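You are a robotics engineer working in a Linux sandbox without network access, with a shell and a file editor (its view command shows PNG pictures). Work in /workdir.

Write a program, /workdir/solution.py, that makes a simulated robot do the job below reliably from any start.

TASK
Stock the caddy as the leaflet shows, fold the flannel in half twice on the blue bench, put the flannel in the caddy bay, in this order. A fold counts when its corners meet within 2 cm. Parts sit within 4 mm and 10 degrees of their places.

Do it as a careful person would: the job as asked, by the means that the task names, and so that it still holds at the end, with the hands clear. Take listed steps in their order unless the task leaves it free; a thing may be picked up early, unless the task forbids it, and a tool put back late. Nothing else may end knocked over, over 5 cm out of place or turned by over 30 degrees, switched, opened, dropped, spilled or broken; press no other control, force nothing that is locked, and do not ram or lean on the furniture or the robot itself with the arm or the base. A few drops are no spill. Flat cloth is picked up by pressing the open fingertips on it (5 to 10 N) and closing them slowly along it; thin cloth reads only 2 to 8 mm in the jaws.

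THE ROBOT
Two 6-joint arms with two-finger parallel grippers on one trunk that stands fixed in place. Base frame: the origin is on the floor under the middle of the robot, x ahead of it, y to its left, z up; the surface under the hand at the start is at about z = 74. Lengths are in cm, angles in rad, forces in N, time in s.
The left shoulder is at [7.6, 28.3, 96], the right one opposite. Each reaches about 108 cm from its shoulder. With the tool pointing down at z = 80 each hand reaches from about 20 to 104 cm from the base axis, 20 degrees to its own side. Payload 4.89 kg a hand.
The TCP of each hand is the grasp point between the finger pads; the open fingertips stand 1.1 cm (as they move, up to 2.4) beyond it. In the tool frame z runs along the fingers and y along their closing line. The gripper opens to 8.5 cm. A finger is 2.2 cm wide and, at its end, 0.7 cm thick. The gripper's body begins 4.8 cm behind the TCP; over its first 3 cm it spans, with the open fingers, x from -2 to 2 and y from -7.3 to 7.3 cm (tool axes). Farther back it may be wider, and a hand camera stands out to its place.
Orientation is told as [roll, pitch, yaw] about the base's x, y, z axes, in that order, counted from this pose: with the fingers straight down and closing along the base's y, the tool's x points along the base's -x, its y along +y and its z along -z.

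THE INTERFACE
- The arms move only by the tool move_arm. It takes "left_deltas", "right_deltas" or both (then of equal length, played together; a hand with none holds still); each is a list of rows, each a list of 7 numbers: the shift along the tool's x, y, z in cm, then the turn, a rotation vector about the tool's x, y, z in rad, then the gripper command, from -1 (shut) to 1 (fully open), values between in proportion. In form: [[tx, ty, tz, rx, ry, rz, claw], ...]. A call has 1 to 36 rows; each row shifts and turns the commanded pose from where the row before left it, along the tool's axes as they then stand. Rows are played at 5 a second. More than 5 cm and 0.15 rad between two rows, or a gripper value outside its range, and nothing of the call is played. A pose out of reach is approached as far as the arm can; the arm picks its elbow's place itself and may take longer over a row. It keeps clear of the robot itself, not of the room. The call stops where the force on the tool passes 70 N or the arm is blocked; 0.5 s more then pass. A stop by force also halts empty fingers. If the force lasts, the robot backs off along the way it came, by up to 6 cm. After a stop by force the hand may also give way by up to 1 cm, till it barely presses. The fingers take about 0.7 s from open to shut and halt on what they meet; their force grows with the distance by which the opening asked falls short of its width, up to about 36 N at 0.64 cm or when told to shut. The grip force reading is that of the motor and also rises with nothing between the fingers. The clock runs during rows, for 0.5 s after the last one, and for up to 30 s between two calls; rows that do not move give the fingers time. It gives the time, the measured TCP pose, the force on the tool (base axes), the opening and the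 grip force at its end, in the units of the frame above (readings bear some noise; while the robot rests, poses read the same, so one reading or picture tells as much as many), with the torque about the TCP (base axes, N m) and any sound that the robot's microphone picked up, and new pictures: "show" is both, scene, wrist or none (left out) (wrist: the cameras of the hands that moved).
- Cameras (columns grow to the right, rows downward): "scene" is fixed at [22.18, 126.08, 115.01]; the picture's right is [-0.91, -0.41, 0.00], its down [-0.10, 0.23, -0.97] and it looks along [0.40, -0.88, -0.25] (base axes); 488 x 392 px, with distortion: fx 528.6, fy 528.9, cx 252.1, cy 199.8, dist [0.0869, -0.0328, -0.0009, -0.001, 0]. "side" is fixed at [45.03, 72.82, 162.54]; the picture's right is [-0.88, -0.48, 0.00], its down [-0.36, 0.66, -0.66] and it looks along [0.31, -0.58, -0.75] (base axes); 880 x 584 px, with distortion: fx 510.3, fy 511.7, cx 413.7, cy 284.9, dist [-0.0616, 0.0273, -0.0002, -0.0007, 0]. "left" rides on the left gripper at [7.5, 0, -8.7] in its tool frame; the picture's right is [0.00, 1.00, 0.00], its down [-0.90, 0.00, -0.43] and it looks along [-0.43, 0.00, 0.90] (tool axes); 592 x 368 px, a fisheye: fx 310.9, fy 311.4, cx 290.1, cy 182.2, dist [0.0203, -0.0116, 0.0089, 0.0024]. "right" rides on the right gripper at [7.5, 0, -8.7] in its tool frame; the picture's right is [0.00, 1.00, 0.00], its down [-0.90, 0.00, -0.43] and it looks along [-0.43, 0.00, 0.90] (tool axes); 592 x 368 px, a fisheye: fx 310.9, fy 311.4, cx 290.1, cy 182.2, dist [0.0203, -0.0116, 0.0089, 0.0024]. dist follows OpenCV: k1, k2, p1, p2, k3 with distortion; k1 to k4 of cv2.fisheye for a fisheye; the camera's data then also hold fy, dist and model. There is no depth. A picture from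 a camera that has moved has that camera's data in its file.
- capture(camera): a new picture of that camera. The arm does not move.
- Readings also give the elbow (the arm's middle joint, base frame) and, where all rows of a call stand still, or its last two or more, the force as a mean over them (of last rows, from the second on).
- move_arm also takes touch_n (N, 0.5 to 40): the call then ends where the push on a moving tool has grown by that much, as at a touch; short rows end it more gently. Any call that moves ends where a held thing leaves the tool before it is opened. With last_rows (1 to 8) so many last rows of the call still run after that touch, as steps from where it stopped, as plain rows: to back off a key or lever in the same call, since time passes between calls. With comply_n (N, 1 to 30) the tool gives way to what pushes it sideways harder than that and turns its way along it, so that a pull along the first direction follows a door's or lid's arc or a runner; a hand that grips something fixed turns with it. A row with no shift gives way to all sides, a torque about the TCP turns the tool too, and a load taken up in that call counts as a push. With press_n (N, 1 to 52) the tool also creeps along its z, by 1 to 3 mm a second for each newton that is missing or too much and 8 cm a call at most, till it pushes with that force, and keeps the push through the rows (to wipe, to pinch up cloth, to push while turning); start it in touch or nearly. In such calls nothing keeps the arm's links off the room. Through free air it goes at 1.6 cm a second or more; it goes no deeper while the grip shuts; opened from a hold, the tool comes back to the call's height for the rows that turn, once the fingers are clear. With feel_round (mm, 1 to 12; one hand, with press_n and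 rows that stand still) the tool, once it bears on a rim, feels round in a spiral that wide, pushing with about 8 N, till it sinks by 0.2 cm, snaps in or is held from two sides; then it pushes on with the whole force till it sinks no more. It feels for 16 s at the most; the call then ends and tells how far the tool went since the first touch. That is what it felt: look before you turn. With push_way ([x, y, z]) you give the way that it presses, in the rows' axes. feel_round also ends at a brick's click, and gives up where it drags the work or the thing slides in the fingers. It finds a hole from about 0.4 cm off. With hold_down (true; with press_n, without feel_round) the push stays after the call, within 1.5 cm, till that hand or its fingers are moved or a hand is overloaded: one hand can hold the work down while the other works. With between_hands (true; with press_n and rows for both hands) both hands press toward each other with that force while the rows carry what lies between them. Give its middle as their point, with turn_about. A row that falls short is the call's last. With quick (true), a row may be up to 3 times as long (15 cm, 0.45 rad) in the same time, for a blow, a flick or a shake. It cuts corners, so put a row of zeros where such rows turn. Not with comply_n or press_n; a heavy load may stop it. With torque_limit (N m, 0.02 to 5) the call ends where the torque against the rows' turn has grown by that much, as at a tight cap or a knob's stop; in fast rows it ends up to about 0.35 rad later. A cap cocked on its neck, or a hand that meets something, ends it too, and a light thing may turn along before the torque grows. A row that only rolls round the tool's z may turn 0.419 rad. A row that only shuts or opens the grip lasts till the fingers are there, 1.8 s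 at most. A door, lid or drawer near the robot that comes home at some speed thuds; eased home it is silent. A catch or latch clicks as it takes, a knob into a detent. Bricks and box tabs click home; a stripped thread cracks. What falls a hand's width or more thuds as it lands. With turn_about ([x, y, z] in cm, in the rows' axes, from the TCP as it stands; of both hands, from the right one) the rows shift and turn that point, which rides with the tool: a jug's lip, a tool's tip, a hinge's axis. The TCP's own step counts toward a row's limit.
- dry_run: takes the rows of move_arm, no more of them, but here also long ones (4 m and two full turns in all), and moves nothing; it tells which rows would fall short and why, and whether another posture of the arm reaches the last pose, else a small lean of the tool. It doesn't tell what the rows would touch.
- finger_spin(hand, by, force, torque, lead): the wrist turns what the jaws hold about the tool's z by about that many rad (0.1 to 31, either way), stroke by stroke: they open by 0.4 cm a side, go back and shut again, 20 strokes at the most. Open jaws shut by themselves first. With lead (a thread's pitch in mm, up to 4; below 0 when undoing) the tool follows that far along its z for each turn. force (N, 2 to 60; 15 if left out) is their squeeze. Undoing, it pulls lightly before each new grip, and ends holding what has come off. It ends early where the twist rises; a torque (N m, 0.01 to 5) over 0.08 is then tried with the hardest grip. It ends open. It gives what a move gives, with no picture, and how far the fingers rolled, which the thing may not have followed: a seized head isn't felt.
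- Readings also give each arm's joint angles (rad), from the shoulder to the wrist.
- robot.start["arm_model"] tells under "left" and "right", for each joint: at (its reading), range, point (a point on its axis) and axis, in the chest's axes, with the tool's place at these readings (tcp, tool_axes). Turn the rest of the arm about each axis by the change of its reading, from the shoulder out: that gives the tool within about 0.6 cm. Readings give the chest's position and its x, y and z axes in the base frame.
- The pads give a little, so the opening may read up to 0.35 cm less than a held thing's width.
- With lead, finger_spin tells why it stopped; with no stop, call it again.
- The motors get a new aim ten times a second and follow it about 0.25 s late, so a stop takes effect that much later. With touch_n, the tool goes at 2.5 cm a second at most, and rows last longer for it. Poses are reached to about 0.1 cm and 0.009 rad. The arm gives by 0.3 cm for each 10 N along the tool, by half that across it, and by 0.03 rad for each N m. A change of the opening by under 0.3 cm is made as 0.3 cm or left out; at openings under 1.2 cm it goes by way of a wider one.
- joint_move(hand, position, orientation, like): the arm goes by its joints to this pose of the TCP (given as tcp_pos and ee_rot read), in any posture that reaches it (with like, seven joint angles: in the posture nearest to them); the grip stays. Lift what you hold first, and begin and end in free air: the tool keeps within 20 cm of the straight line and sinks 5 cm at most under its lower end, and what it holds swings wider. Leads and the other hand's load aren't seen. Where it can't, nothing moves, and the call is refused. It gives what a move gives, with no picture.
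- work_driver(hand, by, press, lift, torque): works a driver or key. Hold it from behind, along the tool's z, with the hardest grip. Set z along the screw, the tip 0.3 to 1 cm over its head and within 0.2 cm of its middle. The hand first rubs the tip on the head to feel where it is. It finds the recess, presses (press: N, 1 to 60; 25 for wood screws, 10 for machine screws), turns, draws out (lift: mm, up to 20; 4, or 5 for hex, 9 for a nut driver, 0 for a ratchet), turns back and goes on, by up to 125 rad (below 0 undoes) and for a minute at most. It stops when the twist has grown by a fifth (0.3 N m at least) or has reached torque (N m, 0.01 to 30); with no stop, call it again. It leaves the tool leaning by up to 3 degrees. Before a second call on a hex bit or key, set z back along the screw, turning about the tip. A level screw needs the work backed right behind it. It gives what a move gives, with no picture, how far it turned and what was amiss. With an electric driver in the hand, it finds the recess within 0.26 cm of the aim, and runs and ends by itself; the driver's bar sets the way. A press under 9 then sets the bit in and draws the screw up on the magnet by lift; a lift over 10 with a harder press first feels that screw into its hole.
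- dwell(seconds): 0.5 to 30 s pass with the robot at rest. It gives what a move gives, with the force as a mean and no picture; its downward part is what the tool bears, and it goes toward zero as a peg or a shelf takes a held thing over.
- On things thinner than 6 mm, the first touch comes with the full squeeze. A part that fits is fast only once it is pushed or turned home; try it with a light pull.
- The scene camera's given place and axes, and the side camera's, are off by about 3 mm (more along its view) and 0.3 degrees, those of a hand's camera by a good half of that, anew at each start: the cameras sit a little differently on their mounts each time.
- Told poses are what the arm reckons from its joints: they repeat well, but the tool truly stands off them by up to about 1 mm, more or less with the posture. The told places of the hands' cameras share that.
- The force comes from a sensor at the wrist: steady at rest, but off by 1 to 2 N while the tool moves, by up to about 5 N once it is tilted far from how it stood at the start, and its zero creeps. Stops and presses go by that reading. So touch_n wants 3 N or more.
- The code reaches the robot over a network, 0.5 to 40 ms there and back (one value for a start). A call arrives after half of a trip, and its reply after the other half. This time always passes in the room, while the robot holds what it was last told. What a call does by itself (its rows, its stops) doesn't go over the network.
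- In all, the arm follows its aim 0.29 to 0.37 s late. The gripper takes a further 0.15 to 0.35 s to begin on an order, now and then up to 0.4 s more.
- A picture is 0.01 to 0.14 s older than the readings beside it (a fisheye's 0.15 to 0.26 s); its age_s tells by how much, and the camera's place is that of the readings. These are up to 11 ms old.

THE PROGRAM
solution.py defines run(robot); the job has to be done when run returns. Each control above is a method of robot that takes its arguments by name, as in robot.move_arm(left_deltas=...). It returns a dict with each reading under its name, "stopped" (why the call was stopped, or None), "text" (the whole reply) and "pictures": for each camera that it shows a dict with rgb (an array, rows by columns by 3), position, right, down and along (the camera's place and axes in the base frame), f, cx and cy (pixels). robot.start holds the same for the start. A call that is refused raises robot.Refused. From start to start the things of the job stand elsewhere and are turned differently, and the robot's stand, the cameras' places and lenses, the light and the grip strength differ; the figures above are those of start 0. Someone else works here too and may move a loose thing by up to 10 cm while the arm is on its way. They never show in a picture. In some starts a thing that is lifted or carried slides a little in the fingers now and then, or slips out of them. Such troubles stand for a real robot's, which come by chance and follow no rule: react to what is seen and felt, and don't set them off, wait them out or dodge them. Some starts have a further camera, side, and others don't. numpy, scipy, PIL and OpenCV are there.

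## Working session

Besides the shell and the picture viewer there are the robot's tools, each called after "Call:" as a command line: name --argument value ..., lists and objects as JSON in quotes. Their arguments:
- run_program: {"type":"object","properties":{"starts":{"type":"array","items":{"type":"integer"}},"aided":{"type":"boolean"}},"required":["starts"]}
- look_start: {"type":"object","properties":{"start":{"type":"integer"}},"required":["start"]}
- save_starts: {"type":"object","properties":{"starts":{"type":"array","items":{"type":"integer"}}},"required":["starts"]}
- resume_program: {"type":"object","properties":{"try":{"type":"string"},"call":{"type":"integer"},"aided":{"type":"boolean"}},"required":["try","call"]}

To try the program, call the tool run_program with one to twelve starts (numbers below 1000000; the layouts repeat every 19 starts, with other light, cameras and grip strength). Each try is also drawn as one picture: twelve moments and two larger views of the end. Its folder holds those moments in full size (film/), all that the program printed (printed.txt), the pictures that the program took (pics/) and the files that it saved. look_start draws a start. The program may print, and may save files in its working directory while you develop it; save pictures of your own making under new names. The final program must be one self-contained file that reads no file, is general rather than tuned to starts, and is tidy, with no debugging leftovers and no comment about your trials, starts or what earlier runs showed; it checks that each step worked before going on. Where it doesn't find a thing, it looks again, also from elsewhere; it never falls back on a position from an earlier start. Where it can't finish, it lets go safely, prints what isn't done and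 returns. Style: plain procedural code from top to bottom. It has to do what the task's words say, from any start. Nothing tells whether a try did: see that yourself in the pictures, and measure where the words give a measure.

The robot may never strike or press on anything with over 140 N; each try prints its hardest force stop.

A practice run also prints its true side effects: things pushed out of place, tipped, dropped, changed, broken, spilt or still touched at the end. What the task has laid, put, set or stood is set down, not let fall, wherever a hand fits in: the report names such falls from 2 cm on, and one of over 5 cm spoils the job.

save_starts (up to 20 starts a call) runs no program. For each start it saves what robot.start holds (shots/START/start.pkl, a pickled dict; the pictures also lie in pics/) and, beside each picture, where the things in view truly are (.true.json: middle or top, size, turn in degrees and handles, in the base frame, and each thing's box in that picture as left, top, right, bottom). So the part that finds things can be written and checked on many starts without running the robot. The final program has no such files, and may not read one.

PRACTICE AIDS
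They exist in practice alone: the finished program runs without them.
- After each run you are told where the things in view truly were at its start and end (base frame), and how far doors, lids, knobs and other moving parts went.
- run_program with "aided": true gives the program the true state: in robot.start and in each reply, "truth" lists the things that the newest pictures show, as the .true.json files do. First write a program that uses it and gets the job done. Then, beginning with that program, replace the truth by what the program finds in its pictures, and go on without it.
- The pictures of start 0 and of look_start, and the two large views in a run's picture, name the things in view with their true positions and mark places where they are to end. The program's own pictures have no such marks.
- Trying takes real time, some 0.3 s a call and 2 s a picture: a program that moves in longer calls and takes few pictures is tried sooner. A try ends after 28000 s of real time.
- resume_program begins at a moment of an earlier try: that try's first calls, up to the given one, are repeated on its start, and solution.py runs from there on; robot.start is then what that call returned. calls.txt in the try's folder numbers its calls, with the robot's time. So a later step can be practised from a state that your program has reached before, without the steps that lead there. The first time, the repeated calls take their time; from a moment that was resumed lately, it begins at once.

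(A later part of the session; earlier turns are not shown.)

```bash
cd /workdir; cat src/g_spread.py src/i_main.py
```

```text
# ---------------------------------------------------------------- spreading the flannel

def plan_pair(pair, nip=NIP, layers=1, turns=(0.0,)):
    """The cheapest way for both hands to take these two spots and then stand side by side, as (cost, spots, poses)."""
    options = [(math.inf, None, None)]
    for first, second in (pair, pair[::-1]):
        turn = wrap(bearing(first[0] - second[0]) - math.pi / 2)
        if abs(turn) < 1.8:
            spots = {"left": first, "right": second}
            cost, poses = plan_pinch(spots, {hand: turn - SIDE[hand] * math.pi / 2 for hand in HANDS}, nip, layers, turns)
            options.append((cost + 0.3 * abs(turn), spots, poses))
    return min(options, key=lambda option: option[0])


def pair_hold(inward=None):
    """The middle between the hands, the angle from there into the cloth, and how they hold it.

    Without `inward` the hands hold one edge, and each is to turn its bit of it square to the line between them.
    """
    gap = (tip_of("left") - tip_of("right"))[:2]
    ways = {hand: heading(state["inward", hand]) for hand in HANDS}
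    middle = tip_of("right")[:2] + gap / 2
    angle = bearing(across(gap) * np.sign(across(gap) @ (sum(ways.values()) if inward is None else inward)))
    hold = hold_of(HANDS, middle, angle)
    if inward is None:
        hold = {hand: (aside, yaw - wrap(bearing(ways[hand]) - angle)) for hand, (aside, yaw) in hold.items()}
    return middle, angle, hold


def lay_out(shape, margin, inwards=(None,)):
    """Lays down the flannel that both hands hold, flat as far as this hold allows, and lets go."""
    options = []
    for inward in inwards:
        middle, angle, hold = pair_hold(inward)
        square = angle + wrap(bearing(np.sign(hold["left"][0]) * heading(state["front"][1])) - angle)
        options += [(-2.5 * abs(slant), hold, angle, square + slant) for slant in (0.0, -0.25, 0.25, -0.5, 0.5)]
    lay_down(middle, options, shape, margin, 0.5)
    rel("laid", HANDS)  #DEV
    release(*HANDS)


def lay_sheet(offset=0.0, margin=1.0):
    """Lays out the flannel that hangs by one edge, with its middle `offset` toward the left hand."""
    lay_out(((-2.0, LONG_SIDE - 3.0), ((SHORT_SIDE + LONG_SIDE) / 4,) * 2, offset), margin)


def draw_out(hand):
    """Drags the flannel that one hand holds down toward that hand's side. Gives the way that it trails."""
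    start, angle = tip_of(hand)[:2], state["inward", hand]
    hold = hold_of([hand], start, angle)
    twist = hold[hand][1]
    options = [(slant, hold, angle, wrap(math.pi + SIDE[hand] * slant + twist) - twist) for slant in (1.6, 1.3, 1.0, 0.7)]
    return lay_down(start, options, ((0.0, 24.0, 38.5), (3.0, 9.0, 5.0), 0.0), 4.0, 0.2)


def plan_single(hands, points, real, aims):
    """The best pinch on the outline near one of the (aim, merit) and clear of all corners, as (spots, poses)."""
    inward, tips = inward_ways(points), [corner["tip"] for corner in find_corners(points, real)] + [np.zeros(2)]
    usable = ndimage.minimum_filter1d(real, 21, mode="wrap") & (np.linalg.norm(points[:, None] - tips, axis=-1).min(1) > INSET)
    worth = np.max([merit - 0.5 * np.linalg.norm(points - aim, axis=1) for aim, merit in aims], 0)
    options = [(-math.inf, None, None)]
    for index in sorted(np.nonzero(usable)[0][::10], key=lambda index: -worth[index]):
        for hand in hands if worth[index] > max(option[0] for option in options) else ():
            spots = {hand: (points[index], inward[index])}
            cost, poses = plan_pinch(spots, {hand: 0.0}, turns=(0.0, -0.3, 0.3, -0.6, 0.6))
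            options.append((worth[index] - cost - 0.02 * abs(points[index][1] - 30 * SIDE[hand]), spots, poses))
    return max(options, key=lambda option: option[0])[1:]


def beside_corners(points, real, near=None):
    """(aim, merit) on the edges that leave the outline's corners, the farther from the tip the better."""
    return [(corner["apex"] + np.clip(length - 2.0, INSET, 8.0) * arm, corner["score"] + 0.15 * min(length, 10.0))
            for corner in find_corners(points, real) if near is None or np.linalg.norm(corner["tip"] - near) < 4.0
            for arm, length in zip(corner["arms"], corner["lengths"])]


def open_out(points, real):
    """Draws the flannel out long, takes its far end with the other hand and lays it down with one fold, so that edges show."""
    spots, poses = plan_single(HANDS, points, real, beside_corners(points, real) + [(points[points[:, 0].argmin()], -2.0)])
    for least in (33.0, 30.0, 25.0):
        if spots is None:
            raise Trouble("no edge of the flannel is in reach")
        hand, = spots
        park(OTHER[hand])
        take(spots, poses)
        way, held = draw_out(hand), tip_of(hand)[:2]
        travel({OTHER[hand]: [(*watching_pose(OTHER[hand], held + 30.0 * way, 32.0), OPEN)]}, step=4.8, rest=2)
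        points, real = flannel_outline([look(OTHER[hand])])
        farthest = points[((points - held) @ way).argmax()]
        spots, poses = plan_single([OTHER[hand]], points, real, beside_corners(points, real, farthest) + [(farthest, -2.0)])
        log("KITE", round(np.linalg.norm(farthest - held), 1), farthest, spots); ft("kite")  #DEV
        if spots and np.linalg.norm(farthest - held) > least and gap_between(
                arm_balls(hand, *state["pose"][hand]), arm_balls(OTHER[hand], *poses[OTHER[hand]])) > 3.0:
            take(spots, poses)
            lay_out(((-2.0, 4.0, 25.0), (21.0, 20.0, 6.0), 0.0), 3.5, (AHEAD, -AHEAD))
            return
        release(hand)


def choose_edge(points, real):
    """The edge that is most worth taking with both hands, with its spots and poses, or None."""
    options = []
    for edge in sorted(find_edges(points, real), key=lambda edge: -edge["span"])[:8]:
        if edge["span"] > 10.0:
            cost, spots, poses = plan_pair(edge["spots"], turns=(0.0, -0.35, 0.35))
            log("edge", [spot[0] for spot in edge["spots"]], round(edge["span"], 1), edge["whole"], round(edge["score"], 1), round(cost, 1))  #DEV
            if poses:
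                options.append((min(edge["span"], 21.0) + 8.0 * edge["whole"] + 3.0 * edge["score"] - 2.0 * cost, edge, spots, poses))
    return max(options, key=lambda option: option[0])[1:] if options else None


def spread(points, real, afresh):
    """One step toward a flat sheet: lays the flannel out by the best edge that shows, else or `afresh` by two far ends."""
    choice = None if afresh else choose_edge(points, real)
    log("SPREAD", choice and (round(choice[0]["span"], 1), choice[0]["whole"], np.round(choice[0]["insets"], 1)))  #DEV
    if choice is None:
        open_out(points, real)
        return
    edge, spots, poses = choice
    take(spots, poses)
    if edge["whole"]:
        lay_sheet()
    else:
        beyond = (SHORT_SIDE + LONG_SIDE) / 4 - INSET - edge["span"] / 2
        lay_sheet(beyond if spots["right"] is edge["spots"][0] else -beyond, 2.5)


def lower_flannel():
    """After a mishap: lays down what the hands still hold, and takes them up."""
    holding = [hand for hand in HANDS if holds(hand)]
    empty = [hand for hand in HANDS if hand not in holding]
    if empty:
        travel({hand: [(None, None, max(state["asked"][hand], 3.0))] for hand in empty}, rest=2)
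        travel({hand: [(place_of(hand) - 4.0 * axes_of(hand)[:, 2] + 4.0 * UP,)] for hand in empty}, step=2.0)
        park(*empty)
    try:
        if len(holding) == 2:
            lay_sheet()
        elif holding:
            draw_out(*holding)
            release(*holding)
    except Trouble:
        travel({hand: [(at_height(place_of(hand), BENCH_Z + 6.0),)] for hand in holding}, step=2.0, touch_n=8.0)
        release(*holding)


# ---------------------------------------------------------------- the job

def overhangs(box):
    return all(OVERHANG - 0.8 < overhang(corner_of(box, np.array([-1, side]))) < OVERHANG + 1.0 for side in (-1, 1))


def fold_and_stow():
    """Looks at the flannel, does the next step that its state calls for, and so on until it lies folded in the bay."""
    folds, open_way = 0, None
    widest, stale, retries = 0.0, 0, 0
    mishaps, fallen = 0, False
    if "loop" in state: folds, open_way, widest, stale, retries = state["loop"]  #DEV
    for _ in range(state.get("rounds", 60)):
        try:
            if fallen:
                fetch_back()
            fallen = True
            points, real = overview()
            fallen = False
            state["loop"] = folds, open_way, widest, stale, retries; keep("round")  #DEV
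            share = cv2.contourArea(points.astype(np.float32)) / (SHORT_SIDE * LONG_SIDE)
            log("ROUND", _, "folds", folds, "share", round(share, 2), "stale", stale)  #DEV
            box = neat_box(points, folds, 2.5 if folds else 1.1 + 0.4 * retries)
            if box is not None and folds == 2:
                box = max(turned(box), key=lambda box: heading(box[2] + 0.75 * math.pi) @ open_way)
                if abs(box[2] - state["front"][1] - math.pi / 4) < 0.3 and abs(overhang(corner_of(box, np.array([-1, 1]))) - CORNER_OVERHANG) < 1.0:
                    fallen = True
                    put_in_bay(points, box)
                    centre_in_bay()
                    return
                turn = berth_corner(box)
            elif box is not None and overhangs(box) and box[3] > 0.8 * box[4]:
                flip(points, box, open_way)
                open_way = heading(box[2]) + (open_way if folds else 0.0)
                folds += 1
                continue
            else:
                turn = None if box is None else berth_side(box, folds)
            if turn is not None:
                open_way = open_way @ frame(turn) if folds else None
                continue
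            stale = 0 if share > widest + 0.06 else stale + 1
            afresh = folds > 0 or share < 0.35 or stale > 2
            widest = 0.0 if afresh else max(widest, share)
            retries += share > 0.9
            folds, open_way = 0, None
            spread(points, real, afresh)
        except Trouble as trouble:
            log("TROUBLE", trouble); ft("trouble", True)  #DEV
            lower_flannel()
            mishaps += 1
            if mishaps > 20:
                raise
    raise Trouble("the flannel is not folded")


def run(robot):
    begin(robot)
    undone = ["stock the caddy", "fold the flannel and put it in the bay"]
    try:
        stock_caddy()
        undone.pop(0)
        find_flannel()
        find_front()
        fold_and_stow()
        undone.pop(0)
    except (Trouble, robot.Refused) as trouble:
        print(f"Stopped: {trouble}. Not done: {'; '.join(undone)}.")
        log("GAVEUP", trouble)  #DEV
    park(*HANDS)
    ft("END", True)  #DEV
```

```bash
cd /workdir; cat src/h_fold.py
```

```text
# ---------------------------------------------------------------- the flannel as a rectangle

# A box is (x, y, angle, length along that angle, width). Its corners go by two signs: far or near, left or right.
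OVERHANG = 2.8
CORNER_OVERHANG = 4.0
SIZES = ([(SHORT_SIDE, LONG_SIDE)], [(SHORT_SIDE / 2, LONG_SIDE), (LONG_SIDE / 2, SHORT_SIDE)], [(SHORT_SIDE / 2, LONG_SIDE / 2)])


def turned(box):
    """The same rectangle as seen from each of its sides, the one that faces the robot first."""
    boxes = [np.r_[box[:2], wrap(box[2] + quarter * math.pi / 2), np.roll(box[3:], quarter)] for quarter in range(4)]
    return sorted(boxes, key=lambda box: abs(box[2]))


def corner_of(box, signs):
    return box[:2] + (box[3:] / 2 * signs) @ frame(box[2])


def tip_at(points, box, signs):
    """The outline's outermost point toward this corner of the box, and by how much it falls short of that corner."""
    reach = (points - corner_of(box, signs)) @ (unit(signs) @ frame(box[2]))
    return points[reach > reach.max() - 0.08].mean(0), -reach.max()


def neat_box(points, folds, bluntness):
    """The rectangle that the outline makes, if it is that of the sheet after so many neat folds; else None."""
    middle, sizes, degrees = cv2.minAreaRect(points.astype(np.float32))
    fit = least_squares(lambda box: (np.abs((points - box[:2]) @ frame(box[2]).T) - box[3:] / 2).max(1),
                        [*middle, math.radians(degrees), *sizes], loss="cauchy", f_scale=0.3)
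    box = turned(fit.x)[0]
    wrong = min(np.abs(np.sort(box[3:]) - size).max() for size in SIZES[folds])
    gaps = [tip_at(points, box, signs)[1] for signs in itertools.product((-1, 1), repeat=2)]
    ragged = np.percentile(np.abs(fit.fun), 90)
    log("BOX", folds, box, "wrong %.2f ragged %.2f" % (wrong, ragged), np.array(gaps))  #DEV
    return box if wrong < 1.6 and ragged < 1.2 and max(gaps) < bluntness else None


def outline_shift(points, views, part):
    """How far the outline has moved by these pictures, as told by a part of its points."""
    seen, real = flannel_outline(views)
    normals, shift = inward_ways(points)[part], np.zeros(2)
    facing = normals @ inward_ways(seen)[real].T > 0.9
    for slack in (3.0, 1.5, 0.8):
        gaps = np.linalg.norm(points[part, None] + shift - seen[real], axis=-1) + 99 * ~facing
        found = gaps.min(1, initial=99) < slack
        if found.mean() < 0.25:
            raise Trouble("the flannel is not where it was")
        moves = (seen[real][gaps.argmin(1)] - points[part])[found]
        shift = least_squares(lambda shift: np.r_[((moves - shift) * normals[found]).sum(1), shift], shift, loss="soft_l1", f_scale=0.15).x
    log("shift", shift, found.mean().round(2))  #DEV
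    return shift


# ---------------------------------------------------------------- sliding the flannel to the bench's edge

def room_of(box, places):
    """How clear of things this rectangle is at each (x, y, angle), and how far inside the bench's edges."""
    shape = strip(AHEAD, (-box[3] / 2, box[3] / 2), (box[4] / 2,) * 2) @ [1, 1j]
    points = (places[..., :2] @ [1, 1j])[..., None] + np.exp(1j * places[..., 2:]) * shape
    points = np.stack([points.real, points.imag], -1)
    return map_value(state["room"], points, 9.0).min(-1), map_value(state["inside"], points, -9.0).min(-1)


def berth(box, slant, beyond):
    """The (x, y, angle), clear of things, at which the rectangle stands at a slant to the bench's near edge and so far beyond it."""
    point, angle = state["front"]
    depth = box[3:] / 2 @ np.abs(heading(slant)) - beyond
    places = np.array([[*point + np.array([depth, aside]) @ frame(angle), angle + slant] for aside in np.arange(-20.0, 20.0, 0.5)])
    return places[np.argmax(np.minimum(room_of(box, places)[0], 5.0) - 0.05 * np.abs(places[:, 1]))]


def plan_slide(box, goal, presses, yaw):
    """The cheapest way to slide the rectangle, turn it and slide it on to its goal, with the hands at these places of it.

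    The hands end at this yaw against it. Gives the cost and the hands' poses on the way; None for these if it would run into something.
    """
    turn = np.array([0.0, 0.0, wrap(goal[2] - box[2])])
    vias = [box[:2], *goal[:2] + box_points(np.arange(0.0, 25.0, 2.0), np.arange(-10.0, 15.0, 2.0), (0,))[:, :2]]
    routes = np.array([[box[:3], [*via, box[2]], [*via, box[2]] + turn, [*goal[:2], box[2]] + turn] for via in vias])
    room, inside = room_of(box, np.linspace(routes[:, :-1], routes[:, 1:], 7, axis=2).reshape(len(vias), -1, 3))
    costs = (0.06 * np.linalg.norm(np.diff(routes[..., :2], axis=1), axis=2).sum(1) - np.minimum(room, 2.0).mean(1)
             - np.minimum(room.min(1), 2.0) - np.minimum(inside.min(1) + CORNER_OVERHANG, 0.0))
    clear = room.min(1) > np.minimum(room[:, 0], 0.7) - 0.5
    options = [(math.inf, None)]
    for index in np.argsort(costs + 99 * ~clear)[:min(12, clear.sum())]:
        legs = [np.linspace(start, end, 1 + math.ceil(np.linalg.norm((end - start) * [1, 1, 20]) / 4))[1:]
                for start, end in zip(routes[index], routes[index][1:])]
        try:
            stages = [tip_poses({hand: (place[:2] + offset @ frame(place[2]), 0.0, place[2] - box[2] - turn[2] + yaw * np.sign(turn[2]), 0.0)
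                                 for hand, offset in presses.items()}, slack=0) for place in np.vstack([box[:3], *legs])]
        except Trouble:
            continue
        lean = max(np.linalg.norm(yaw_and_lean(pose[1])[1]) for stage in stages for pose in stage.values())
        options.append((costs[index] + 3.0 * lean + 0.3 * abs(turn[2]), stages))
    return min(options, key=lambda option: option[0])


def slide(options, width):
    """Presses the fingertips on the flannel and slides it by the best of these (box, goal, presses, yaw). Gives its turn, or None."""
    (cost, stages), box, goal = min(((plan_slide(*option), *option[:2]) for option in options), key=lambda plan: plan[0][0])
    log("slide", round(cost, 2), box, goal)  #DEV
    if stages is None:
        return None
    hands = list(stages[0])
    if len(hands) == 1:
        park(OTHER[hands[0]])
    come_over(stages[0], width, 3.0)
    for hand, (position, axes) in stages[0].items():
        move(hand, position - (0.5 + TIP - tip_length(width)) * UP, axes, step=0.4, touch_n=3.0)
    ft("pressed", True)  #DEV
    sunk = {hand: (place_of(hand) - stages[0][hand][0])[2] * UP for hand in hands}
    travel({hand: [(None,)] + [(stage[hand][0] + sunk[hand], stage[hand][1]) for stage in stages[1:]] for hand in hands}, step=1.5, press_n=5.0)
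    ft("slid", True)  #DEV
    withdraw(*hands)
    state["flannel"] = goal[:2]
    return wrap(goal[2] - box[2])


def berth_side(box, folds):
    """Slides the sheet until a side overhangs the bench's near edge, or the halved sheet until a short side does."""
    options = []
    for side in turned(box):
        goal = berth(side, 0.0, OVERHANG)
        if folds == 0 and abs(side[2]) < 1.2:
            lead = np.sign((goal - side[:3])[:2] @ heading(side[2])) * (side[3] / 2 - 7.0)
            options.append((side, goal, {hand: np.array([lead, SIDE[hand] * (side[4] / 2 - 6.5)]) for hand in HANDS}, 0.0))
        if folds == 1 and side[3] > side[4]:
            options += [(side, goal, {hand: sign * SIDE[hand] * (side[3] / 2 - 6.5) * AHEAD for hand in HANDS}, math.pi / 4) for sign in (1, -1)]
    return slide(options, 0.0)


def berth_corner(box):
    """Slides and turns the folded flannel until its near left corner overhangs the bench's near edge."""
    return slide([(box, berth(box, math.pi / 4, CORNER_OVERHANG), {"right": (box[3:] / 2 - 7.0) * [-1, 1]}, math.pi / 2)], OPEN)


# ---------------------------------------------------------------- folding the flannel

PITCH = 0.75
FACE_INSET = 2.2


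def slanted(hand, xy, height, angle, pitch, splay):
    """The pose whose fingertips are there and close in the upright plane along `angle`: pitched that way, and swung inward by `splay`."""
    way = heading(angle)
    axes = tool_axes(0.0, pitch * way) @ DOWN @ tool_axes(angle - SIDE[hand] * math.pi / 2, -SIDE[hand] * splay * across(way))
    return at_height(xy, BENCH_Z + height) - TIP * axes[:, 2], axes


def steer(stages, angle, splay, **options):
    """Takes the fingertips through stages of ({hand: xy}, height, pitch, opening). Tells whether nothing stopped them."""
    return travel({hand: [(*slanted(hand, spots[hand], height, angle, pitch, splay), width) for spots, height, pitch, width in stages]
                   for hand in stages[0][0]}, **options)


def moved(spots, shift):
    return {hand: xy + shift for hand, xy in spots.items()}


def edge_spot(xy, angle):
    """Where the line from xy along this angle is just short of the bench's near edge."""
    return xy + (overhang(xy) - 0.3) / math.cos(angle - state["front"][1]) * heading(angle)


def scooping(spots, angle, back, height, width):
    """The stage that has the lower fingertips so far back from these spots and so high."""
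    shift = width / 2 * heading(PITCH) + (TIP - tip_length(width)) * heading(PITCH - math.pi / 2)
    return moved(spots, (shift[0] - back) * heading(angle)), height + shift[1], PITCH, width


def take_by_faces(spots, angle, splay):
    """Brings one finger of each hand up under the overhanging flannel and shuts the other on it from above."""
    first, *rest = scooping(spots, angle, 5.0, 10.0, OPEN)
    aside = 6.0 * (len(spots) - 1) * LEFT
    if not (steer([({hand: xy + SIDE[hand] * aside for hand, xy in first.items()}, *rest)], angle, splay, step=4.5)
            and steer([scooping(spots, angle, 4.5, -3.8, OPEN)], angle, splay, step=3.0, rest=1)):
        raise Trouble("an arm was stopped on its way to the flannel")
    steps = [(0.0, -3.8, OPEN)] * 2 + [(0.1, -2.4, OPEN), (0.4, -0.8, OPEN)] + [(0.4, -0.6, width) for width in np.arange(7.8, 2.5, -0.5)]
    steps += [(0.3, -0.2, 2.2), (0.2, 0.1, 1.6), (0.1, 0.4, 1.2), (0.0, 0.7, 0.0)]
    steer([scooping(spots, angle, *step) for step in steps], angle, splay, step=1.2, rest=5)
    [look(h) for h in spots]; rel("gripped", spots)  #DEV
    if not all(holds(hand) for hand in spots):
        back_off(spots, angle, splay)
        raise Trouble("the fingers did not catch the flannel")


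def back_off(spots, angle, splay):
    """Lets go of the flannel where it was taken by its faces."""
    steer([(spots, 0.9, PITCH, None)], angle, splay, step=1.5)
    steer([scooping(spots, angle, 0.7, -1.0, 3.5)] * 4 + [scooping(spots, angle, 6.0, -1.0, 3.5), scooping(spots, angle, 6.0, 10.0, 3.5)],
          angle, splay, step=1.5)


def smooth_down(spots, height, angle, pitch, splay, stroke):
    """Opens the fingers and strokes the end that they held over, by this shift."""
    steer([(spots, height, pitch, width) for width in (1.2, 2.0)], angle, splay, rest=3)
    rel("opened", spots)  #DEV
    level = math.copysign(0.12, stroke @ heading(angle))
    steer([(moved(spots, stroke), height - 0.2, max(pitch, level, key=lambda pitch: pitch / level), None)], angle, splay, step=0.6)
    rel("stroked", spots)  #DEV
    withdraw(*spots)


def flip_stages(starts, ends, pitch, *sweeps):
    """Stages on the arc from the starts over to the ends, by the angle swept."""
    radius = max(np.linalg.norm(ends[hand] - starts[hand]) for hand in HANDS) / 2
    return [({hand: ends[hand] + (1 + math.cos(sweep)) / 2 * (starts[hand] - ends[hand]) for hand in HANDS},
             np.interp(sweep, (0, 2), (0.9, 1.5)) + 0.6 * radius * math.sin(sweep), np.interp(sweep, (0.3, 2.8), (PITCH, pitch)), None)
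            for sweep in sweeps]


def plan_flip(points, box, open_way):
    """Where the fingertips take the box's near side, where they lay it so that its corners meet the far ones, and their strokes."""
    axes = frame(box[2])
    spots, ends, bites = {}, {}, {}
    for hand in HANDS:
        near, far = (tip_at(points, box, np.array([sign, SIDE[hand]]))[0] for sign in (-1, 1))
        spots[hand] = edge_spot(near - SIDE[hand] * FACE_INSET * axes[1], box[2])
        bites[hand] = (spots[hand] - near) @ axes[0] + 0.7
        ends[hand] = far - [bites[hand] + 1.1, SIDE[hand] * FACE_INSET] @ axes
    if open_way is None:
        span = ends["left"] - ends["right"]
        most = min((SHORT_SIDE, LONG_SIDE), key=lambda side: abs(side - box[4])) - 2 * FACE_INSET - 0.2
        ends = {hand: xy - SIDE[hand] * max(np.linalg.norm(span) - most, 0.0) / 2 * unit(span) for hand, xy in ends.items()}
    else:
        hand = "left" if open_way @ axes[1] > 0 else "right"
        ends[OTHER[hand]] = ends[hand] + (axes @ (spots[OTHER[hand]] - spots[hand]) * [-1, 1]) @ axes
    log("bites", np.array(list(bites.values())), "spots", *spots.values(), "ends", *ends.values())  #DEV
    return spots, ends, max(bites.values()) + 0.6


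def flip(points, box, open_way):
    """Takes the overhanging side by its faces and lays it over onto the far side.

    Where the far side is hard to reach, the hands first draw the flannel nearer.
    """
    spots, ends, stroke = plan_flip(points, box, open_way)
    angle, inward = box[2], heading(box[2])
    splay = 0.25 if box[4] < 20.0 else 0.05
    options = [(pitch + 0.07 * draw, draw, pitch) for draw in range(0, int(box[3] / 2 - 5)) for pitch in np.arange(-0.3, 0.6, 0.1)
               if min(spare_reach(hand, *slanted(hand, ends[hand] + (stroke - draw) * inward, 1.5, angle, pitch, splay)) for hand in HANDS) > 1.0]
    if not options:
        raise Trouble("the flannel's far side is out of reach")
    _, draw, pitch = min(options)
    log("flip draw", draw, "pitch", round(pitch, 2))  #DEV
    take_by_faces(spots, angle, splay)
    starts, ends, points = moved(spots, -draw * inward), moved(ends, -draw * inward), points - draw * inward
    state["flannel"] = box[:2] + (box[3] / 4 - draw) * inward
    try:
        if not steer(flip_stages(starts, ends, pitch, 0.0, 0.4, 0.8, 1.2, 1.6, 1.9), angle, splay, step=1.5, rest=2) or not all(map(holds, HANDS)):
            raise Trouble("the flannel slipped out of the fingers")
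        rel("top", HANDS)  #DEV
        depth = points @ inward
        shift = outline_shift(points, [look(hand) for hand in HANDS], depth > depth.max() - 5.0)
        if np.linalg.norm(shift) > 2.0:
            raise Trouble("the flannel is not where it was")
        ends = moved(ends, shift)
        if not steer(flip_stages(starts, ends, pitch, 2.2, 2.5, 2.8, math.pi), angle, splay, step=1.2, rest=2) or not all(map(holds, HANDS)):
            raise Trouble("the flannel slipped out of the fingers")
    except Trouble:
        swept = math.acos(np.clip(1 - 2 * (tip_of("left")[:2] - starts["left"]) @ inward / ((ends["left"] - starts["left"]) @ inward), -1, 1))
        steer(flip_stages(starts, ends, pitch, *np.linspace(swept, 0.0, 6)), angle, splay, step=1.5)
        back_off(starts, angle, splay)
        raise
    [look(h) for h in HANDS]; rel("down", HANDS)  #DEV
    smooth_down(ends, 1.5, angle, pitch, splay, stroke * inward)


# ---------------------------------------------------------------- putting the flannel away

BAY_SIZE = np.array([21.0, 21.4])
BAY_FLOOR = 0.5


def check_caddy():
    """Looks whether the caddy still stands where it did, and follows it if not."""
    caddy = spot_caddy([view_from_above("right", state["caddy"][:2] + 10.0 * AHEAD, 26.0, 0.0)])
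    log("CADDY", caddy, state["caddy"])  #DEV
    if caddy is not None and 2.0 < np.linalg.norm((caddy - state["caddy"])[:2]) < 12.0 and abs(wrap(caddy[2] - state["caddy"][2])) < 0.5:
        state["caddy"] = caddy


def put_in_bay(points, box):
    """Takes all layers by their overhanging open corner, hangs the folded flannel and lays it square in the middle of the bay."""
    park("left")
    check_caddy()
    angle, tip = box[2] - math.pi / 4, tip_at(points, box, np.array([-1, 1]))[0]
    spots = {"right": edge_spot(tip, angle)}
    bite, reach = np.linalg.norm(spots["right"] - tip), np.linalg.norm(spots["right"] - box[:2])
    free = reach + np.linalg.norm(box[3:]) / 2
    take_by_faces(spots, angle, 0.0)
    new_angle = state["caddy"][2] + wrap(-state["caddy"][2], math.pi / 2) - math.pi / 4
    way, hold = heading(new_angle), {"right": (0.0, math.pi / 2)}
    end = from_caddy(state["caddy"], BAY_MIDDLE)[:2] - (reach - 0.9) * way
    log("bay", end, "bite %.1f free %.1f" % (bite, free))  #DEV
    swing(hold, [(spots["right"] + run * free * heading(angle), height * free, angle, tilt)
                 for run, height, tilt in ((0.1, 0.3, PITCH), (0.4, 0.8, 0.5), (0.7, 1.3, 0.3))], step=1.8)
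    rel("raised", spots)  #DEV
    swing(hold, [(end + free * way, free + 6.0, new_angle, 0.3)], rest=4)
    rel("hung", spots)  #DEV
    swing(hold, [(end + run * free * way, BAY_FLOOR + 1.5 + height * free, new_angle, tilt)
                 for run, height, tilt in ((1.0, 0.92, 0.3), (0.55, 0.6, 0.4), (0.2, 0.25, 0.45), (0.0, 0.0, 0.45))], step=1.2)
    look("right"); rel("laid", spots)  #DEV
    smooth_down({"right": end}, BAY_FLOOR + 1.5, new_angle, 0.45, 0.0, -(bite + 0.8) * way)


def flannel_on_caddy():
    """Looks down into the caddy. Gives the flannel's points in and over it, from the bay's middle and in the caddy's axes."""
    middle = from_caddy(state["caddy"], BAY_MIDDLE)[:2]
    view = view_from_above("right", middle + 3.0 * AHEAD, 22.0, 0.0)
    orange = to_map(view, coloured(view, "flannel") & (view["red"] > 0.63) & (view["blue"] < -0.8), BENCH_Z + 1.2) > 0.5
    cloth = largest(cv2.morphologyEx(orange.astype(np.uint8), cv2.MORPH_OPEN, disc(6)) > 0)
    return (MAP_XY[cloth & caddy_map(2.0)] - middle) @ frame(state["caddy"][2]).T


def press_in_bay(spot, width):
    """The pose that has the right hand's fingertips on the bay's floor at this place; the hand comes to 4 cm above it."""
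    poses = tip_poses({"right": (from_caddy(state["caddy"], BAY_MIDDLE + spot)[:2], BAY_FLOOR, 0.0, 0.0)}, slack=0)
    come_over(poses, width, 4.0)
    return poses


def centre_in_bay():
    """Checks that the folded flannel lies in the bay, and slides it to the middle where it is near a wall."""
    for _ in range(3):
        cloth = flannel_on_caddy()
        log("INBAY", len(cloth) * CELL ** 2, cloth.min(0, initial=99), cloth.max(0, initial=-99)); ft("inbay")  #DEV
        if not 0.75 < len(cloth) * CELL ** 2 / (SHORT_SIDE * LONG_SIDE / 4) < 1.3:
            break
        offset = (cloth.min(0) + cloth.max(0)) / 2
        if (np.abs(cloth) < BAY_SIZE / 2).all() and np.linalg.norm(offset) < 2.0:
            return
        (position, axes), = press_in_bay(offset, 6.0).values()
        move("right", position - UP, axes, step=0.4, touch_n=3.0)
        travel({"right": [(None,), (place_of("right") - at_height(offset @ frame(state["caddy"][2]), 0.0),)]}, step=0.6, press_n=5.0)
        withdraw("right")
    raise Trouble("the flannel does not lie folded in the bay")


def fetch_back():
    """If the flannel has come down in the bay, pinches it up and lays it on the bench again."""
    cloth = flannel_on_caddy()
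    within = cloth[(np.abs(cloth) < BAY_SIZE / 2 - [3.0, 5.5]).all(1)]
    log("FETCH", len(cloth), len(within))  #DEV
    if len(within) * CELL ** 2 > 10.0:
        if pinch(press_in_bay(within[np.linalg.norm(within - cloth.mean(0), axis=1).argmin()], 5.0), 5.0, 7.0):
            raise Trouble("the fingers did not catch the flannel")
        carry({"right": [(tip_of("right")[:2], 28.0, 0.0, 0.0)]})
        state["inward", "right"] = math.pi / 2
        draw_out("right")
        release("right")
```

```bash
cd /workdir; cat an3.py lg.sh ov.py sv.py off.py; for s in 34 39 40; do echo == $s; grep -v '   mv\|   look' runs/038_start$s/log.txt | cut -c1-200 | tail -n 32; done
```

```text
import sys,re,glob,numpy as np,itertools
np.set_printoptions(precision=1,suppress=True,linewidth=200,sign=' ')
# an3.py RUNGLOB [regex] : compact log with corner distances
pat=sys.argv[2] if len(sys.argv)>2 else 'FT|ROUND|BOX|TROUBLE|END|CRASH|shift|bites|flip|slide|bay|REL'
for d in sorted(glob.glob('runs/'+sys.argv[1]+'*')):
    print('==',d[5:])
    for l in open(d+'/log.txt'):
        if ' mv ' in l or not re.search(pat,l): continue
        l=re.sub(r'^\[(\d+)\|(\d+)\|\d+\]',r'\2',l.rstrip()); l=re.sub(r' +',' ',l).replace('np.float64','').replace('array','').replace('[ ','[').replace(' ]',']')
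        m=re.search(r'FT (\w+) (\[\[.*?\]\]) open (\S+) top (\S+)',l)
        if m:
            c=np.array(eval(m.group(2))); D=np.linalg.norm(c[:,None]-c,axis=-1); s=[D[i,(i+1)%4] for i in range(4)]
            f1=min(max(s[0],s[2]),max(s[1],s[3])); c[:,2]-=74
            l=f"{l.split()[0]} {m.group(1)} "+' '.join('(%.1f %.1f %.1f)'%tuple(p) for p in c)+f" f1 {f1:.1f} f2 {D.max():.1f} o{m.group(3)} t{float(m.group(4))-74:.1f}"
        print(l[:200])
#!/bin/bash
# compact log: lg.sh rundir [regex]
sed 's/stopped in row \([0-9]*\).*/STOP\1/; s/err \[[^]]*\] [0-9.]* //; s/  */ /g; s/np.float64//g; s/array//g' $1/log.txt | grep -v " look " | grep -E "${2:-.}" | cut -c1-${3:-230}
from t6 import *
import re
# ov.py cols size RUN[:regex] : top views at the overviews of these runs
ims=[]
for a in sys.argv[3:]:
    d,*sel=a.split(':'); L=open(f'runs/{d}/log.txt').read().splitlines()
    for i,l in enumerate(L):
        m=re.match(r'\[\d+\|(\d+)\|\d+\] (ROUND \d+|BOX)',l)
        if m and (not sel or re.search(sel[0],m.group(1)+' '+m.group(2))):
            n=int(m.group(1)); vs=[vpkl(f'runs/{d}/v{x:04d}.pkl') for x in (n-1,n)]
            im,P,pts,real=draw(vs,int(sys.argv[2]),None if 'BOX' in l else 24)
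            if 'ROUND' in l:
                for k in L[i+1:i+40]:
                    if 'ROUND' in k or 'FT hang' in k: break
                    q=re.search(r'PINCH (\w+) \[\s*(\S+)\s+(\S+)\s*\].* w (\S+)',k)
                    if q: p=P([float(q.group(2)),float(q.group(3))]); cv2.circle(im,p,4,(255,0,255),-1); cv2.putText(im,q.group(4),(p[0]+4,p[1]+4),0,0.4,(255,255,255),1)
            cv2.putText(im,f"{d[-2:]}:{n} {m.group(2).replace('ROUND ','R')}",(2,12),0,0.45,(0,255,255),1); ims.append(im)
mont('v/a.png',ims,int(sys.argv[1]),1.0)
import sys,pickle,cv2,numpy as np,glob
from mont import mont
# sv.py cols scale RUN:n,n RUN:n ...   shows pictures by call number
ims=[]
for a in sys.argv[3:]:
    d,ns=a.split(':')
    for n in ns.split(','):
        p=pickle.load(open(f'runs/{d}/v{int(n):04d}.pkl','rb'))[0]
        i=cv2.convertScaleAbs(np.ascontiguousarray(np.asarray(p['rgb'])[:,:,::-1]),alpha=1.3); cv2.putText(i,d[-7:]+':'+n,(4,18),0,0.65,(0,255,255),2); ims.append(i)
mont('v/a.png',ims,int(sys.argv[1]),float(sys.argv[2]))
import sys,glob,json,pickle; sys.path.insert(0,'/workdir')
import build as _b
exec(compile(_b.build(),'/workdir/all.py','exec')); open('/workdir/all.py','w').write(_b.build())
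from devcam import load
from truth import truth
from mont import mont
state.update(mount={h:np.zeros(6) for h in HANDS},pose={})
CAMAX=np.array([[0,1,0],[-0.9024,0,-0.4309],[-0.4309,0,0.9024]]).T
def vpng(f,width=8.5):
    p=load(f); h='left' if 'left' in f.split('/')[-1] else 'right'
    A=np.array([p['right'],p['down'],p['along']]).T@CAMAX.T
    return make_view(p,h,(p['position']-A@CAMERA_AT,A),width)
def vpkl(f):
    p,h,pose,w,m,T=pickle.load(open(f,'rb')); state['mount'][h]=m
    v=make_view(p,h,pose,w); v['hand']=h; v['T']={t['name']:t for t in T or []}; v['width']=w
    import re
    st=int(re.search(r'start(\d+)',f).group(1))%19; t=truth(st); b=(t if isinstance(t,dict) else {x['name']:x for x in t})['caddy bay']['top']; state['caddy']=np.array([b[0]-3.8,b[1],0,76.3])
    return v
def bgr(v,g=1.3): return cv2.convertScaleAbs(np.ascontiguousarray(v['rgb'][:,:,::-1]),alpha=g)
def outline(im,m,c):
    cv2.drawContours(im,cv2.findContours(m.astype(np.uint8),cv2.RETR_LIST,cv2.CHAIN_APPROX_NONE)[0],-1,c,1)
== 34
[308|204|444] close brush (array([64.23, -0.06, 75.9 ]), np.float64(0.68), array([0., 0., 1.]))
[308|204|444] grip 1.77 [0. 0. 0.] [66.23 -0.06 76.7 ] 2.4 2.0 [0. 0. 1.]
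[311|206|449] pregrasp brush [64.23 -0.07 75.9 ] 0.003 0.73 first [64.23 -0.06 75.9 ] 0.002
[324|215|468] held 2.27 [2.07 0.   3.18]
[328|218|476] set down at [64.25  0.  ] [-0.01  0.02  0.  ] [-0.  0.  0.] -0.0
[334|222|484] close brush (array([64.21, -0.01, 75.9 ]), np.float64(0.68), array([0., 0., 1.]))
[334|222|484] grip 1.77 [-0.  0.  0.] [66.21 -0.01 76.7 ] 2.4 2.0 [0. 0. 1.]
[337|224|488] pregrasp brush [64.22 -0.05 75.9 ] -0.001 0.72 first [64.21 -0.01 75.9 ] -0.001
[349|233|501] held 2.27 [ 1.99 -0.    3.23]
[353|236|511] set down at [64.25  0.  ] [ 0.09 -0.01  0.  ] [0. 0. 0.] -0.0
[359|240|522] close brush (array([64.28, -0.06, 75.9 ]), np.float64(0.68), array([0., 0., 1.]))
[359|240|522] grip 1.77 [0. 0. 0.] [66.28 -0.06 76.7 ] 2.4 2.0 [0. 0. 1.]
[362|242|526] pregrasp brush [64.28 -0.08 75.9 ] 3.15 0.73 first [64.28 -0.06 75.9 ] 3.143
[372|248|542] held 2.33 [1.96 0.   3.23]
[376|251|551] set down at [64.25  0.  ] [ 0.05  0.04 -0.01] [0. 0. 0.] -0.0
[382|255|560] close brush (array([64.32, -0.02, 75.9 ]), np.float64(0.68), array([0., 0., 1.]))
[382|255|560] grip 1.77 [-0.  0.  0.] [66.32 -0.02 76.7 ] 2.4 2.0 [0. 0. 1.]
[385|257|565] pregrasp brush [64.29 -0.05 75.9 ] 0.001 0.73 first [64.32 -0.02 75.9 ] -0.001
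[395|264|581] held 2.27 [ 2.   -0.    3.24]
[399|267|590] set down at [64.25  0.  ] [ 0. -0.  0.] [0. 0. 0.] -0.0
[404|271|600] close brush (array([64.27, -0.06, 75.9 ]), np.float64(0.68), array([0., 0., 1.]))
[404|271|600] grip 1.77 [0.01 0.   0.  ] [66.27 -0.04 76.7 ] 2.4 2.0 [0. 0. 1.]
[408|273|605] pregrasp brush [64.23 -0.07 75.9 ] 0.011 0.72 first [64.27 -0.06 75.9 ] 0.008
[420|282|621] held 2.27 [ 2.05 -0.    3.25]
[424|285|628] set down at [64.25  0.  ] [-0.    0.01  0.  ] [-0.  0.  0.] -0.0
[431|289|637] close brush (array([64.27, -0.05, 75.9 ]), np.float64(0.68), array([0., 0., 1.]))
[431|289|637] grip 1.77 [-0.  0.  0.] [66.27 -0.05 76.7 ] 2.4 2.0 [0. 0. 1.]
[434|291|641] pregrasp brush [64.26 -0.08 75.9 ] -0.002 0.73 first [64.27 -0.05 75.9 ] -0.0
[446|300|657] held 2.27 [ 2.01 -0.    3.24]
[450|303|666] set down at [64.25  0.  ] [-0.06  0.05  0.03] [-0.  0.  0.] -0.0
[453|305|671] GAVEUP the brush is not in the caddy
[457|307|678] FT END [[91.0, 42.5, 78.1], [91.2, 33.8, 74.1], [90.3, 29.0, 76.8], [81.1, 39.4, 74.1]] open 0.26 top 80.6 sides [11.1  9.6  5.6 14.1] [13.6 11.5]
== 39
[84|57|172] close jar (array([103.15, -25.21,  76.2 ]), np.float64(0.49), array([-1.,  0.,  0.]))
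[86|59|177] close jar (array([ 99.12, -22.38,  76.2 ]), np.float64(0.46), array([-1.,  0.,  0.]))
[88|61|181] close jar (array([ 98.92, -22.88,  76.2 ]), np.float64(0.46), array([-1.,  0.,  0.]))
[88|61|181] grip -3.49 [-0.03  0.2  -0.01] [100.38 -22.91  75.42] 4.4 1.2 [-1.  0.  0.]
[90|63|184] pregrasp jar [ 99.04 -22.4   76.2 ] 6.466 0.53 first [ 98.92 -22.88  76.2 ] 6.257
[93|65|189] TROUBLE the fingers met something beside the jar
[97|70|197] close jar (array([101.81, -32.55,  76.2 ]), np.float64(0.4), array([-1.,  0.,  0.]))
[99|72|200] close jar (array([103.54, -21.03,  76.2 ]), np.float64(0.46), array([-1.,  0.,  0.]))
[100|74|203] close jar (array([101.84, -32.47,  76.2 ]), np.float64(0.47), array([-1.,  0.,  0.]))
[102|76|207] close jar (array([103.47, -21.16,  76.2 ]), np.float64(0.46), array([-1.,  0.,  0.]))
[104|78|210] close jar (array([101.85, -32.52,  76.2 ]), np.float64(0.45), array([-1.,  0.,  0.]))
[106|80|213] close jar (array([103.63, -21.  ,  76.2 ]), np.float64(0.44), array([-1.,  0.,  0.]))
[108|82|216] close jar (array([101.82, -32.45,  76.2 ]), np.float64(0.45), array([-1.,  0.,  0.]))
[110|84|220] close jar (array([103.53, -21.11,  76.2 ]), np.float64(0.47), array([-1.,  0.,  0.]))
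[116|90|233] spotted jar [(array([86.29, 37.49, 76.3 ]), np.float64(0.36)), (array([61.82, 36.38, 76.2 ]), np.float64(0.28)), (array([86.7 , 37.26, 76.3 ]), np.float64(0.36)), (array([62.42, 12.77, 76
[123|93|243] close jar (array([103.61,  -3.4 ,  76.3 ]), np.float64(0.41), array([ 0.,  0., -1.]))
[126|95|247] close jar (array([108.64, -25.44,  76.2 ]), np.float64(0.44), array([-1.,  0.,  0.]))
[128|97|251] close jar (array([101.88, -32.82,  76.2 ]), np.float64(0.5), array([-1.,  0.,  0.]))
[130|99|256] close jar (array([103.58, -21.14,  76.2 ]), np.float64(0.43), array([-1.,  0.,  0.]))
[132|101|260] close jar (array([101.82, -32.53,  76.2 ]), np.float64(0.47), array([-1.,  0.,  0.]))
[134|103|264] close jar (array([103.57, -21.1 ,  76.2 ]), np.float64(0.47), array([-1.,  0.,  0.]))
[136|105|268] close jar (array([101.84, -32.51,  76.2 ]), np.float64(0.46), array([-1.,  0.,  0.]))
[138|107|272] close jar (array([103.58, -21.12,  76.2 ]), np.float64(0.46), array([-1.,  0.,  0.]))
[144|113|284] spotted jar [(array([61.91, 40.18, 76.3 ]), np.float64(0.35)), (array([61.76, 12.25, 76.3 ]), np.float64(0.25)), (array([86.73, 37.24, 76.3 ]), np.float64(0.36)), (array([62.47, 12.71, 7
[151|116|291] close jar (array([103.57,  -3.41,  76.3 ]), np.float64(0.42), array([ 0.,  0., -1.]))
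[154|118|295] close jar (array([108.6 , -25.35,  76.2 ]), np.float64(0.44), array([-1.,  0.,  0.]))
[156|120|299] close jar (array([101.83, -32.75,  76.2 ]), np.float64(0.51), array([-1.,  0.,  0.]))
[158|122|302] close jar (array([101.76, -32.76,  76.2 ]), np.float64(0.39), array([-1.,  0.,  0.]))
[164|128|313] spotted jar [(array([61.9 , 40.14, 76.3 ]), np.float64(0.35)), (array([61.86, 36.18, 76.2 ]), np.float64(0.29)), (array([86.77, 37.34, 76.3 ]), np.float64(0.36)), (array([62.49, 12.68, 7
[164|128|313] TROUBLE the jar is not in sight
[167|131|318] GAVEUP the jar is not in sight
[170|133|322] FT END [[94.9, 27.5, 76.5], [90.5, 17.7, 74.1], [92.4, 9.9, 77.1], [80.1, 23.9, 74.1]] open 0.26 top 80.6 sides [15.4 11.   8.6 18.9] [17.8 12.1]
== 40
[61|33|104] grip 3.09 [0.26 0.   0.  ] [63.73 -7.42 76.6 ] 4.4 2.0 True
[63|35|108] pregrasp jar [63.73 -7.36 76.3 ] -0.015 0.86 first [63.73 -7.42 76.3 ] -0.007
[74|44|124] held 4.36 [0.05 0.   2.49]
[78|46|129] caddy again [ 0.04  0.03 -0.    0.  ] 194.0
[84|50|142] insert jar [0. 0.] sunk 1.83
[91|54|150] proud jar -0.0
[95|57|157] close brush (array([61.9 ,  6.95, 75.9 ]), np.float64(0.58), array([ 0.,  0., -1.]))
[95|57|157] grip 0.27 [-1.7   0.12  0.94] [61.59  4.63 76.23] 2.4 2.0 [-1.  0. -0.]
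[102|59|167] pregrasp brush [61.94  6.73 75.9 ] 1.421 0.55 first [61.9   6.95 75.9 ] 1.44
[106|61|171] TROUBLE the fingers met something beside the brush
[113|66|182] close brush (array([61.88,  6.97, 75.9 ]), np.float64(0.57), array([ 0.,  0., -1.]))
[113|66|182] grip 0.33 [-1.69  0.12  0.94] [61.59  4.64 76.23] 2.4 2.0 [-1.  0. -0.]
[120|68|193] pregrasp brush [61.92  6.73 75.9 ] 1.425 0.55 first [61.88  6.97 75.9 ] 1.448
[124|70|197] TROUBLE the fingers met something beside the brush
[131|75|211] close brush (array([61.88,  7.  , 75.9 ]), np.float64(0.56), array([ 0.,  0., -1.]))
[131|75|211] grip 0.29 [-1.69  0.11  0.94] [61.59  4.67 76.23] 2.4 2.0 [-1.  0. -0.]
[138|77|220] pregrasp brush [61.91  6.74 75.9 ] 1.426 0.57 first [61.88  7.   75.9 ] 1.45
[142|79|225] TROUBLE the fingers met something beside the brush
[151|85|240] close brush (array([62.08,  7.7 , 75.9 ]), np.float64(0.5), array([ 0.,  0., -1.]))
[151|85|240] grip 0.56 [ 1.7   0.13 -0.94] [61.76 10.03 76.23] 2.4 1.2 [ 1.  0. -0.]
[157|87|248] pregrasp brush [62.12  7.98 75.9 ] 1.751 0.66 first [62.08  7.7  75.9 ] 1.705
[161|89|254] TROUBLE the fingers met something beside the brush
[171|95|270] close brush (array([61.93,  7.08, 75.9 ]), np.float64(0.56), array([ 0.,  0., -1.]))
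[171|95|271] grip 0.39 [-1.69  0.12  0.94] [61.64  4.75 76.23] 2.4 2.0 [-1.  0. -0.]
[178|97|277] pregrasp brush [62.01  6.77 75.9 ] 1.423 0.58 first [61.93  7.08 75.9 ] 1.448
[181|99|282] TROUBLE the fingers met something beside the brush
[191|105|294] close brush (array([62.03,  7.67, 75.9 ]), np.float64(0.48), array([ 0.,  0., -1.]))
[191|105|294] grip 0.69 [ 1.71  0.13 -0.94] [61.71 10.   76.23] 2.4 1.2 [ 1.  0. -0.]
[198|107|304] pregrasp brush [62.02  8.01 75.9 ] 1.748 0.66 first [62.03  7.67 75.9 ] 1.706
[203|109|311] TROUBLE the fingers met something beside the brush
[204|112|314] GAVEUP the fingers met something beside the brush
[209|114|319] FT END [[93.5, 23.2, 75.6], [88.7, 13.6, 74.1], [84.8, 4.0, 79.2], [77.6, 22.0, 74.1]] open 0.28 top 80.2 sides [16.  10.8 11.5 20. ] [21.4 13.9]
```

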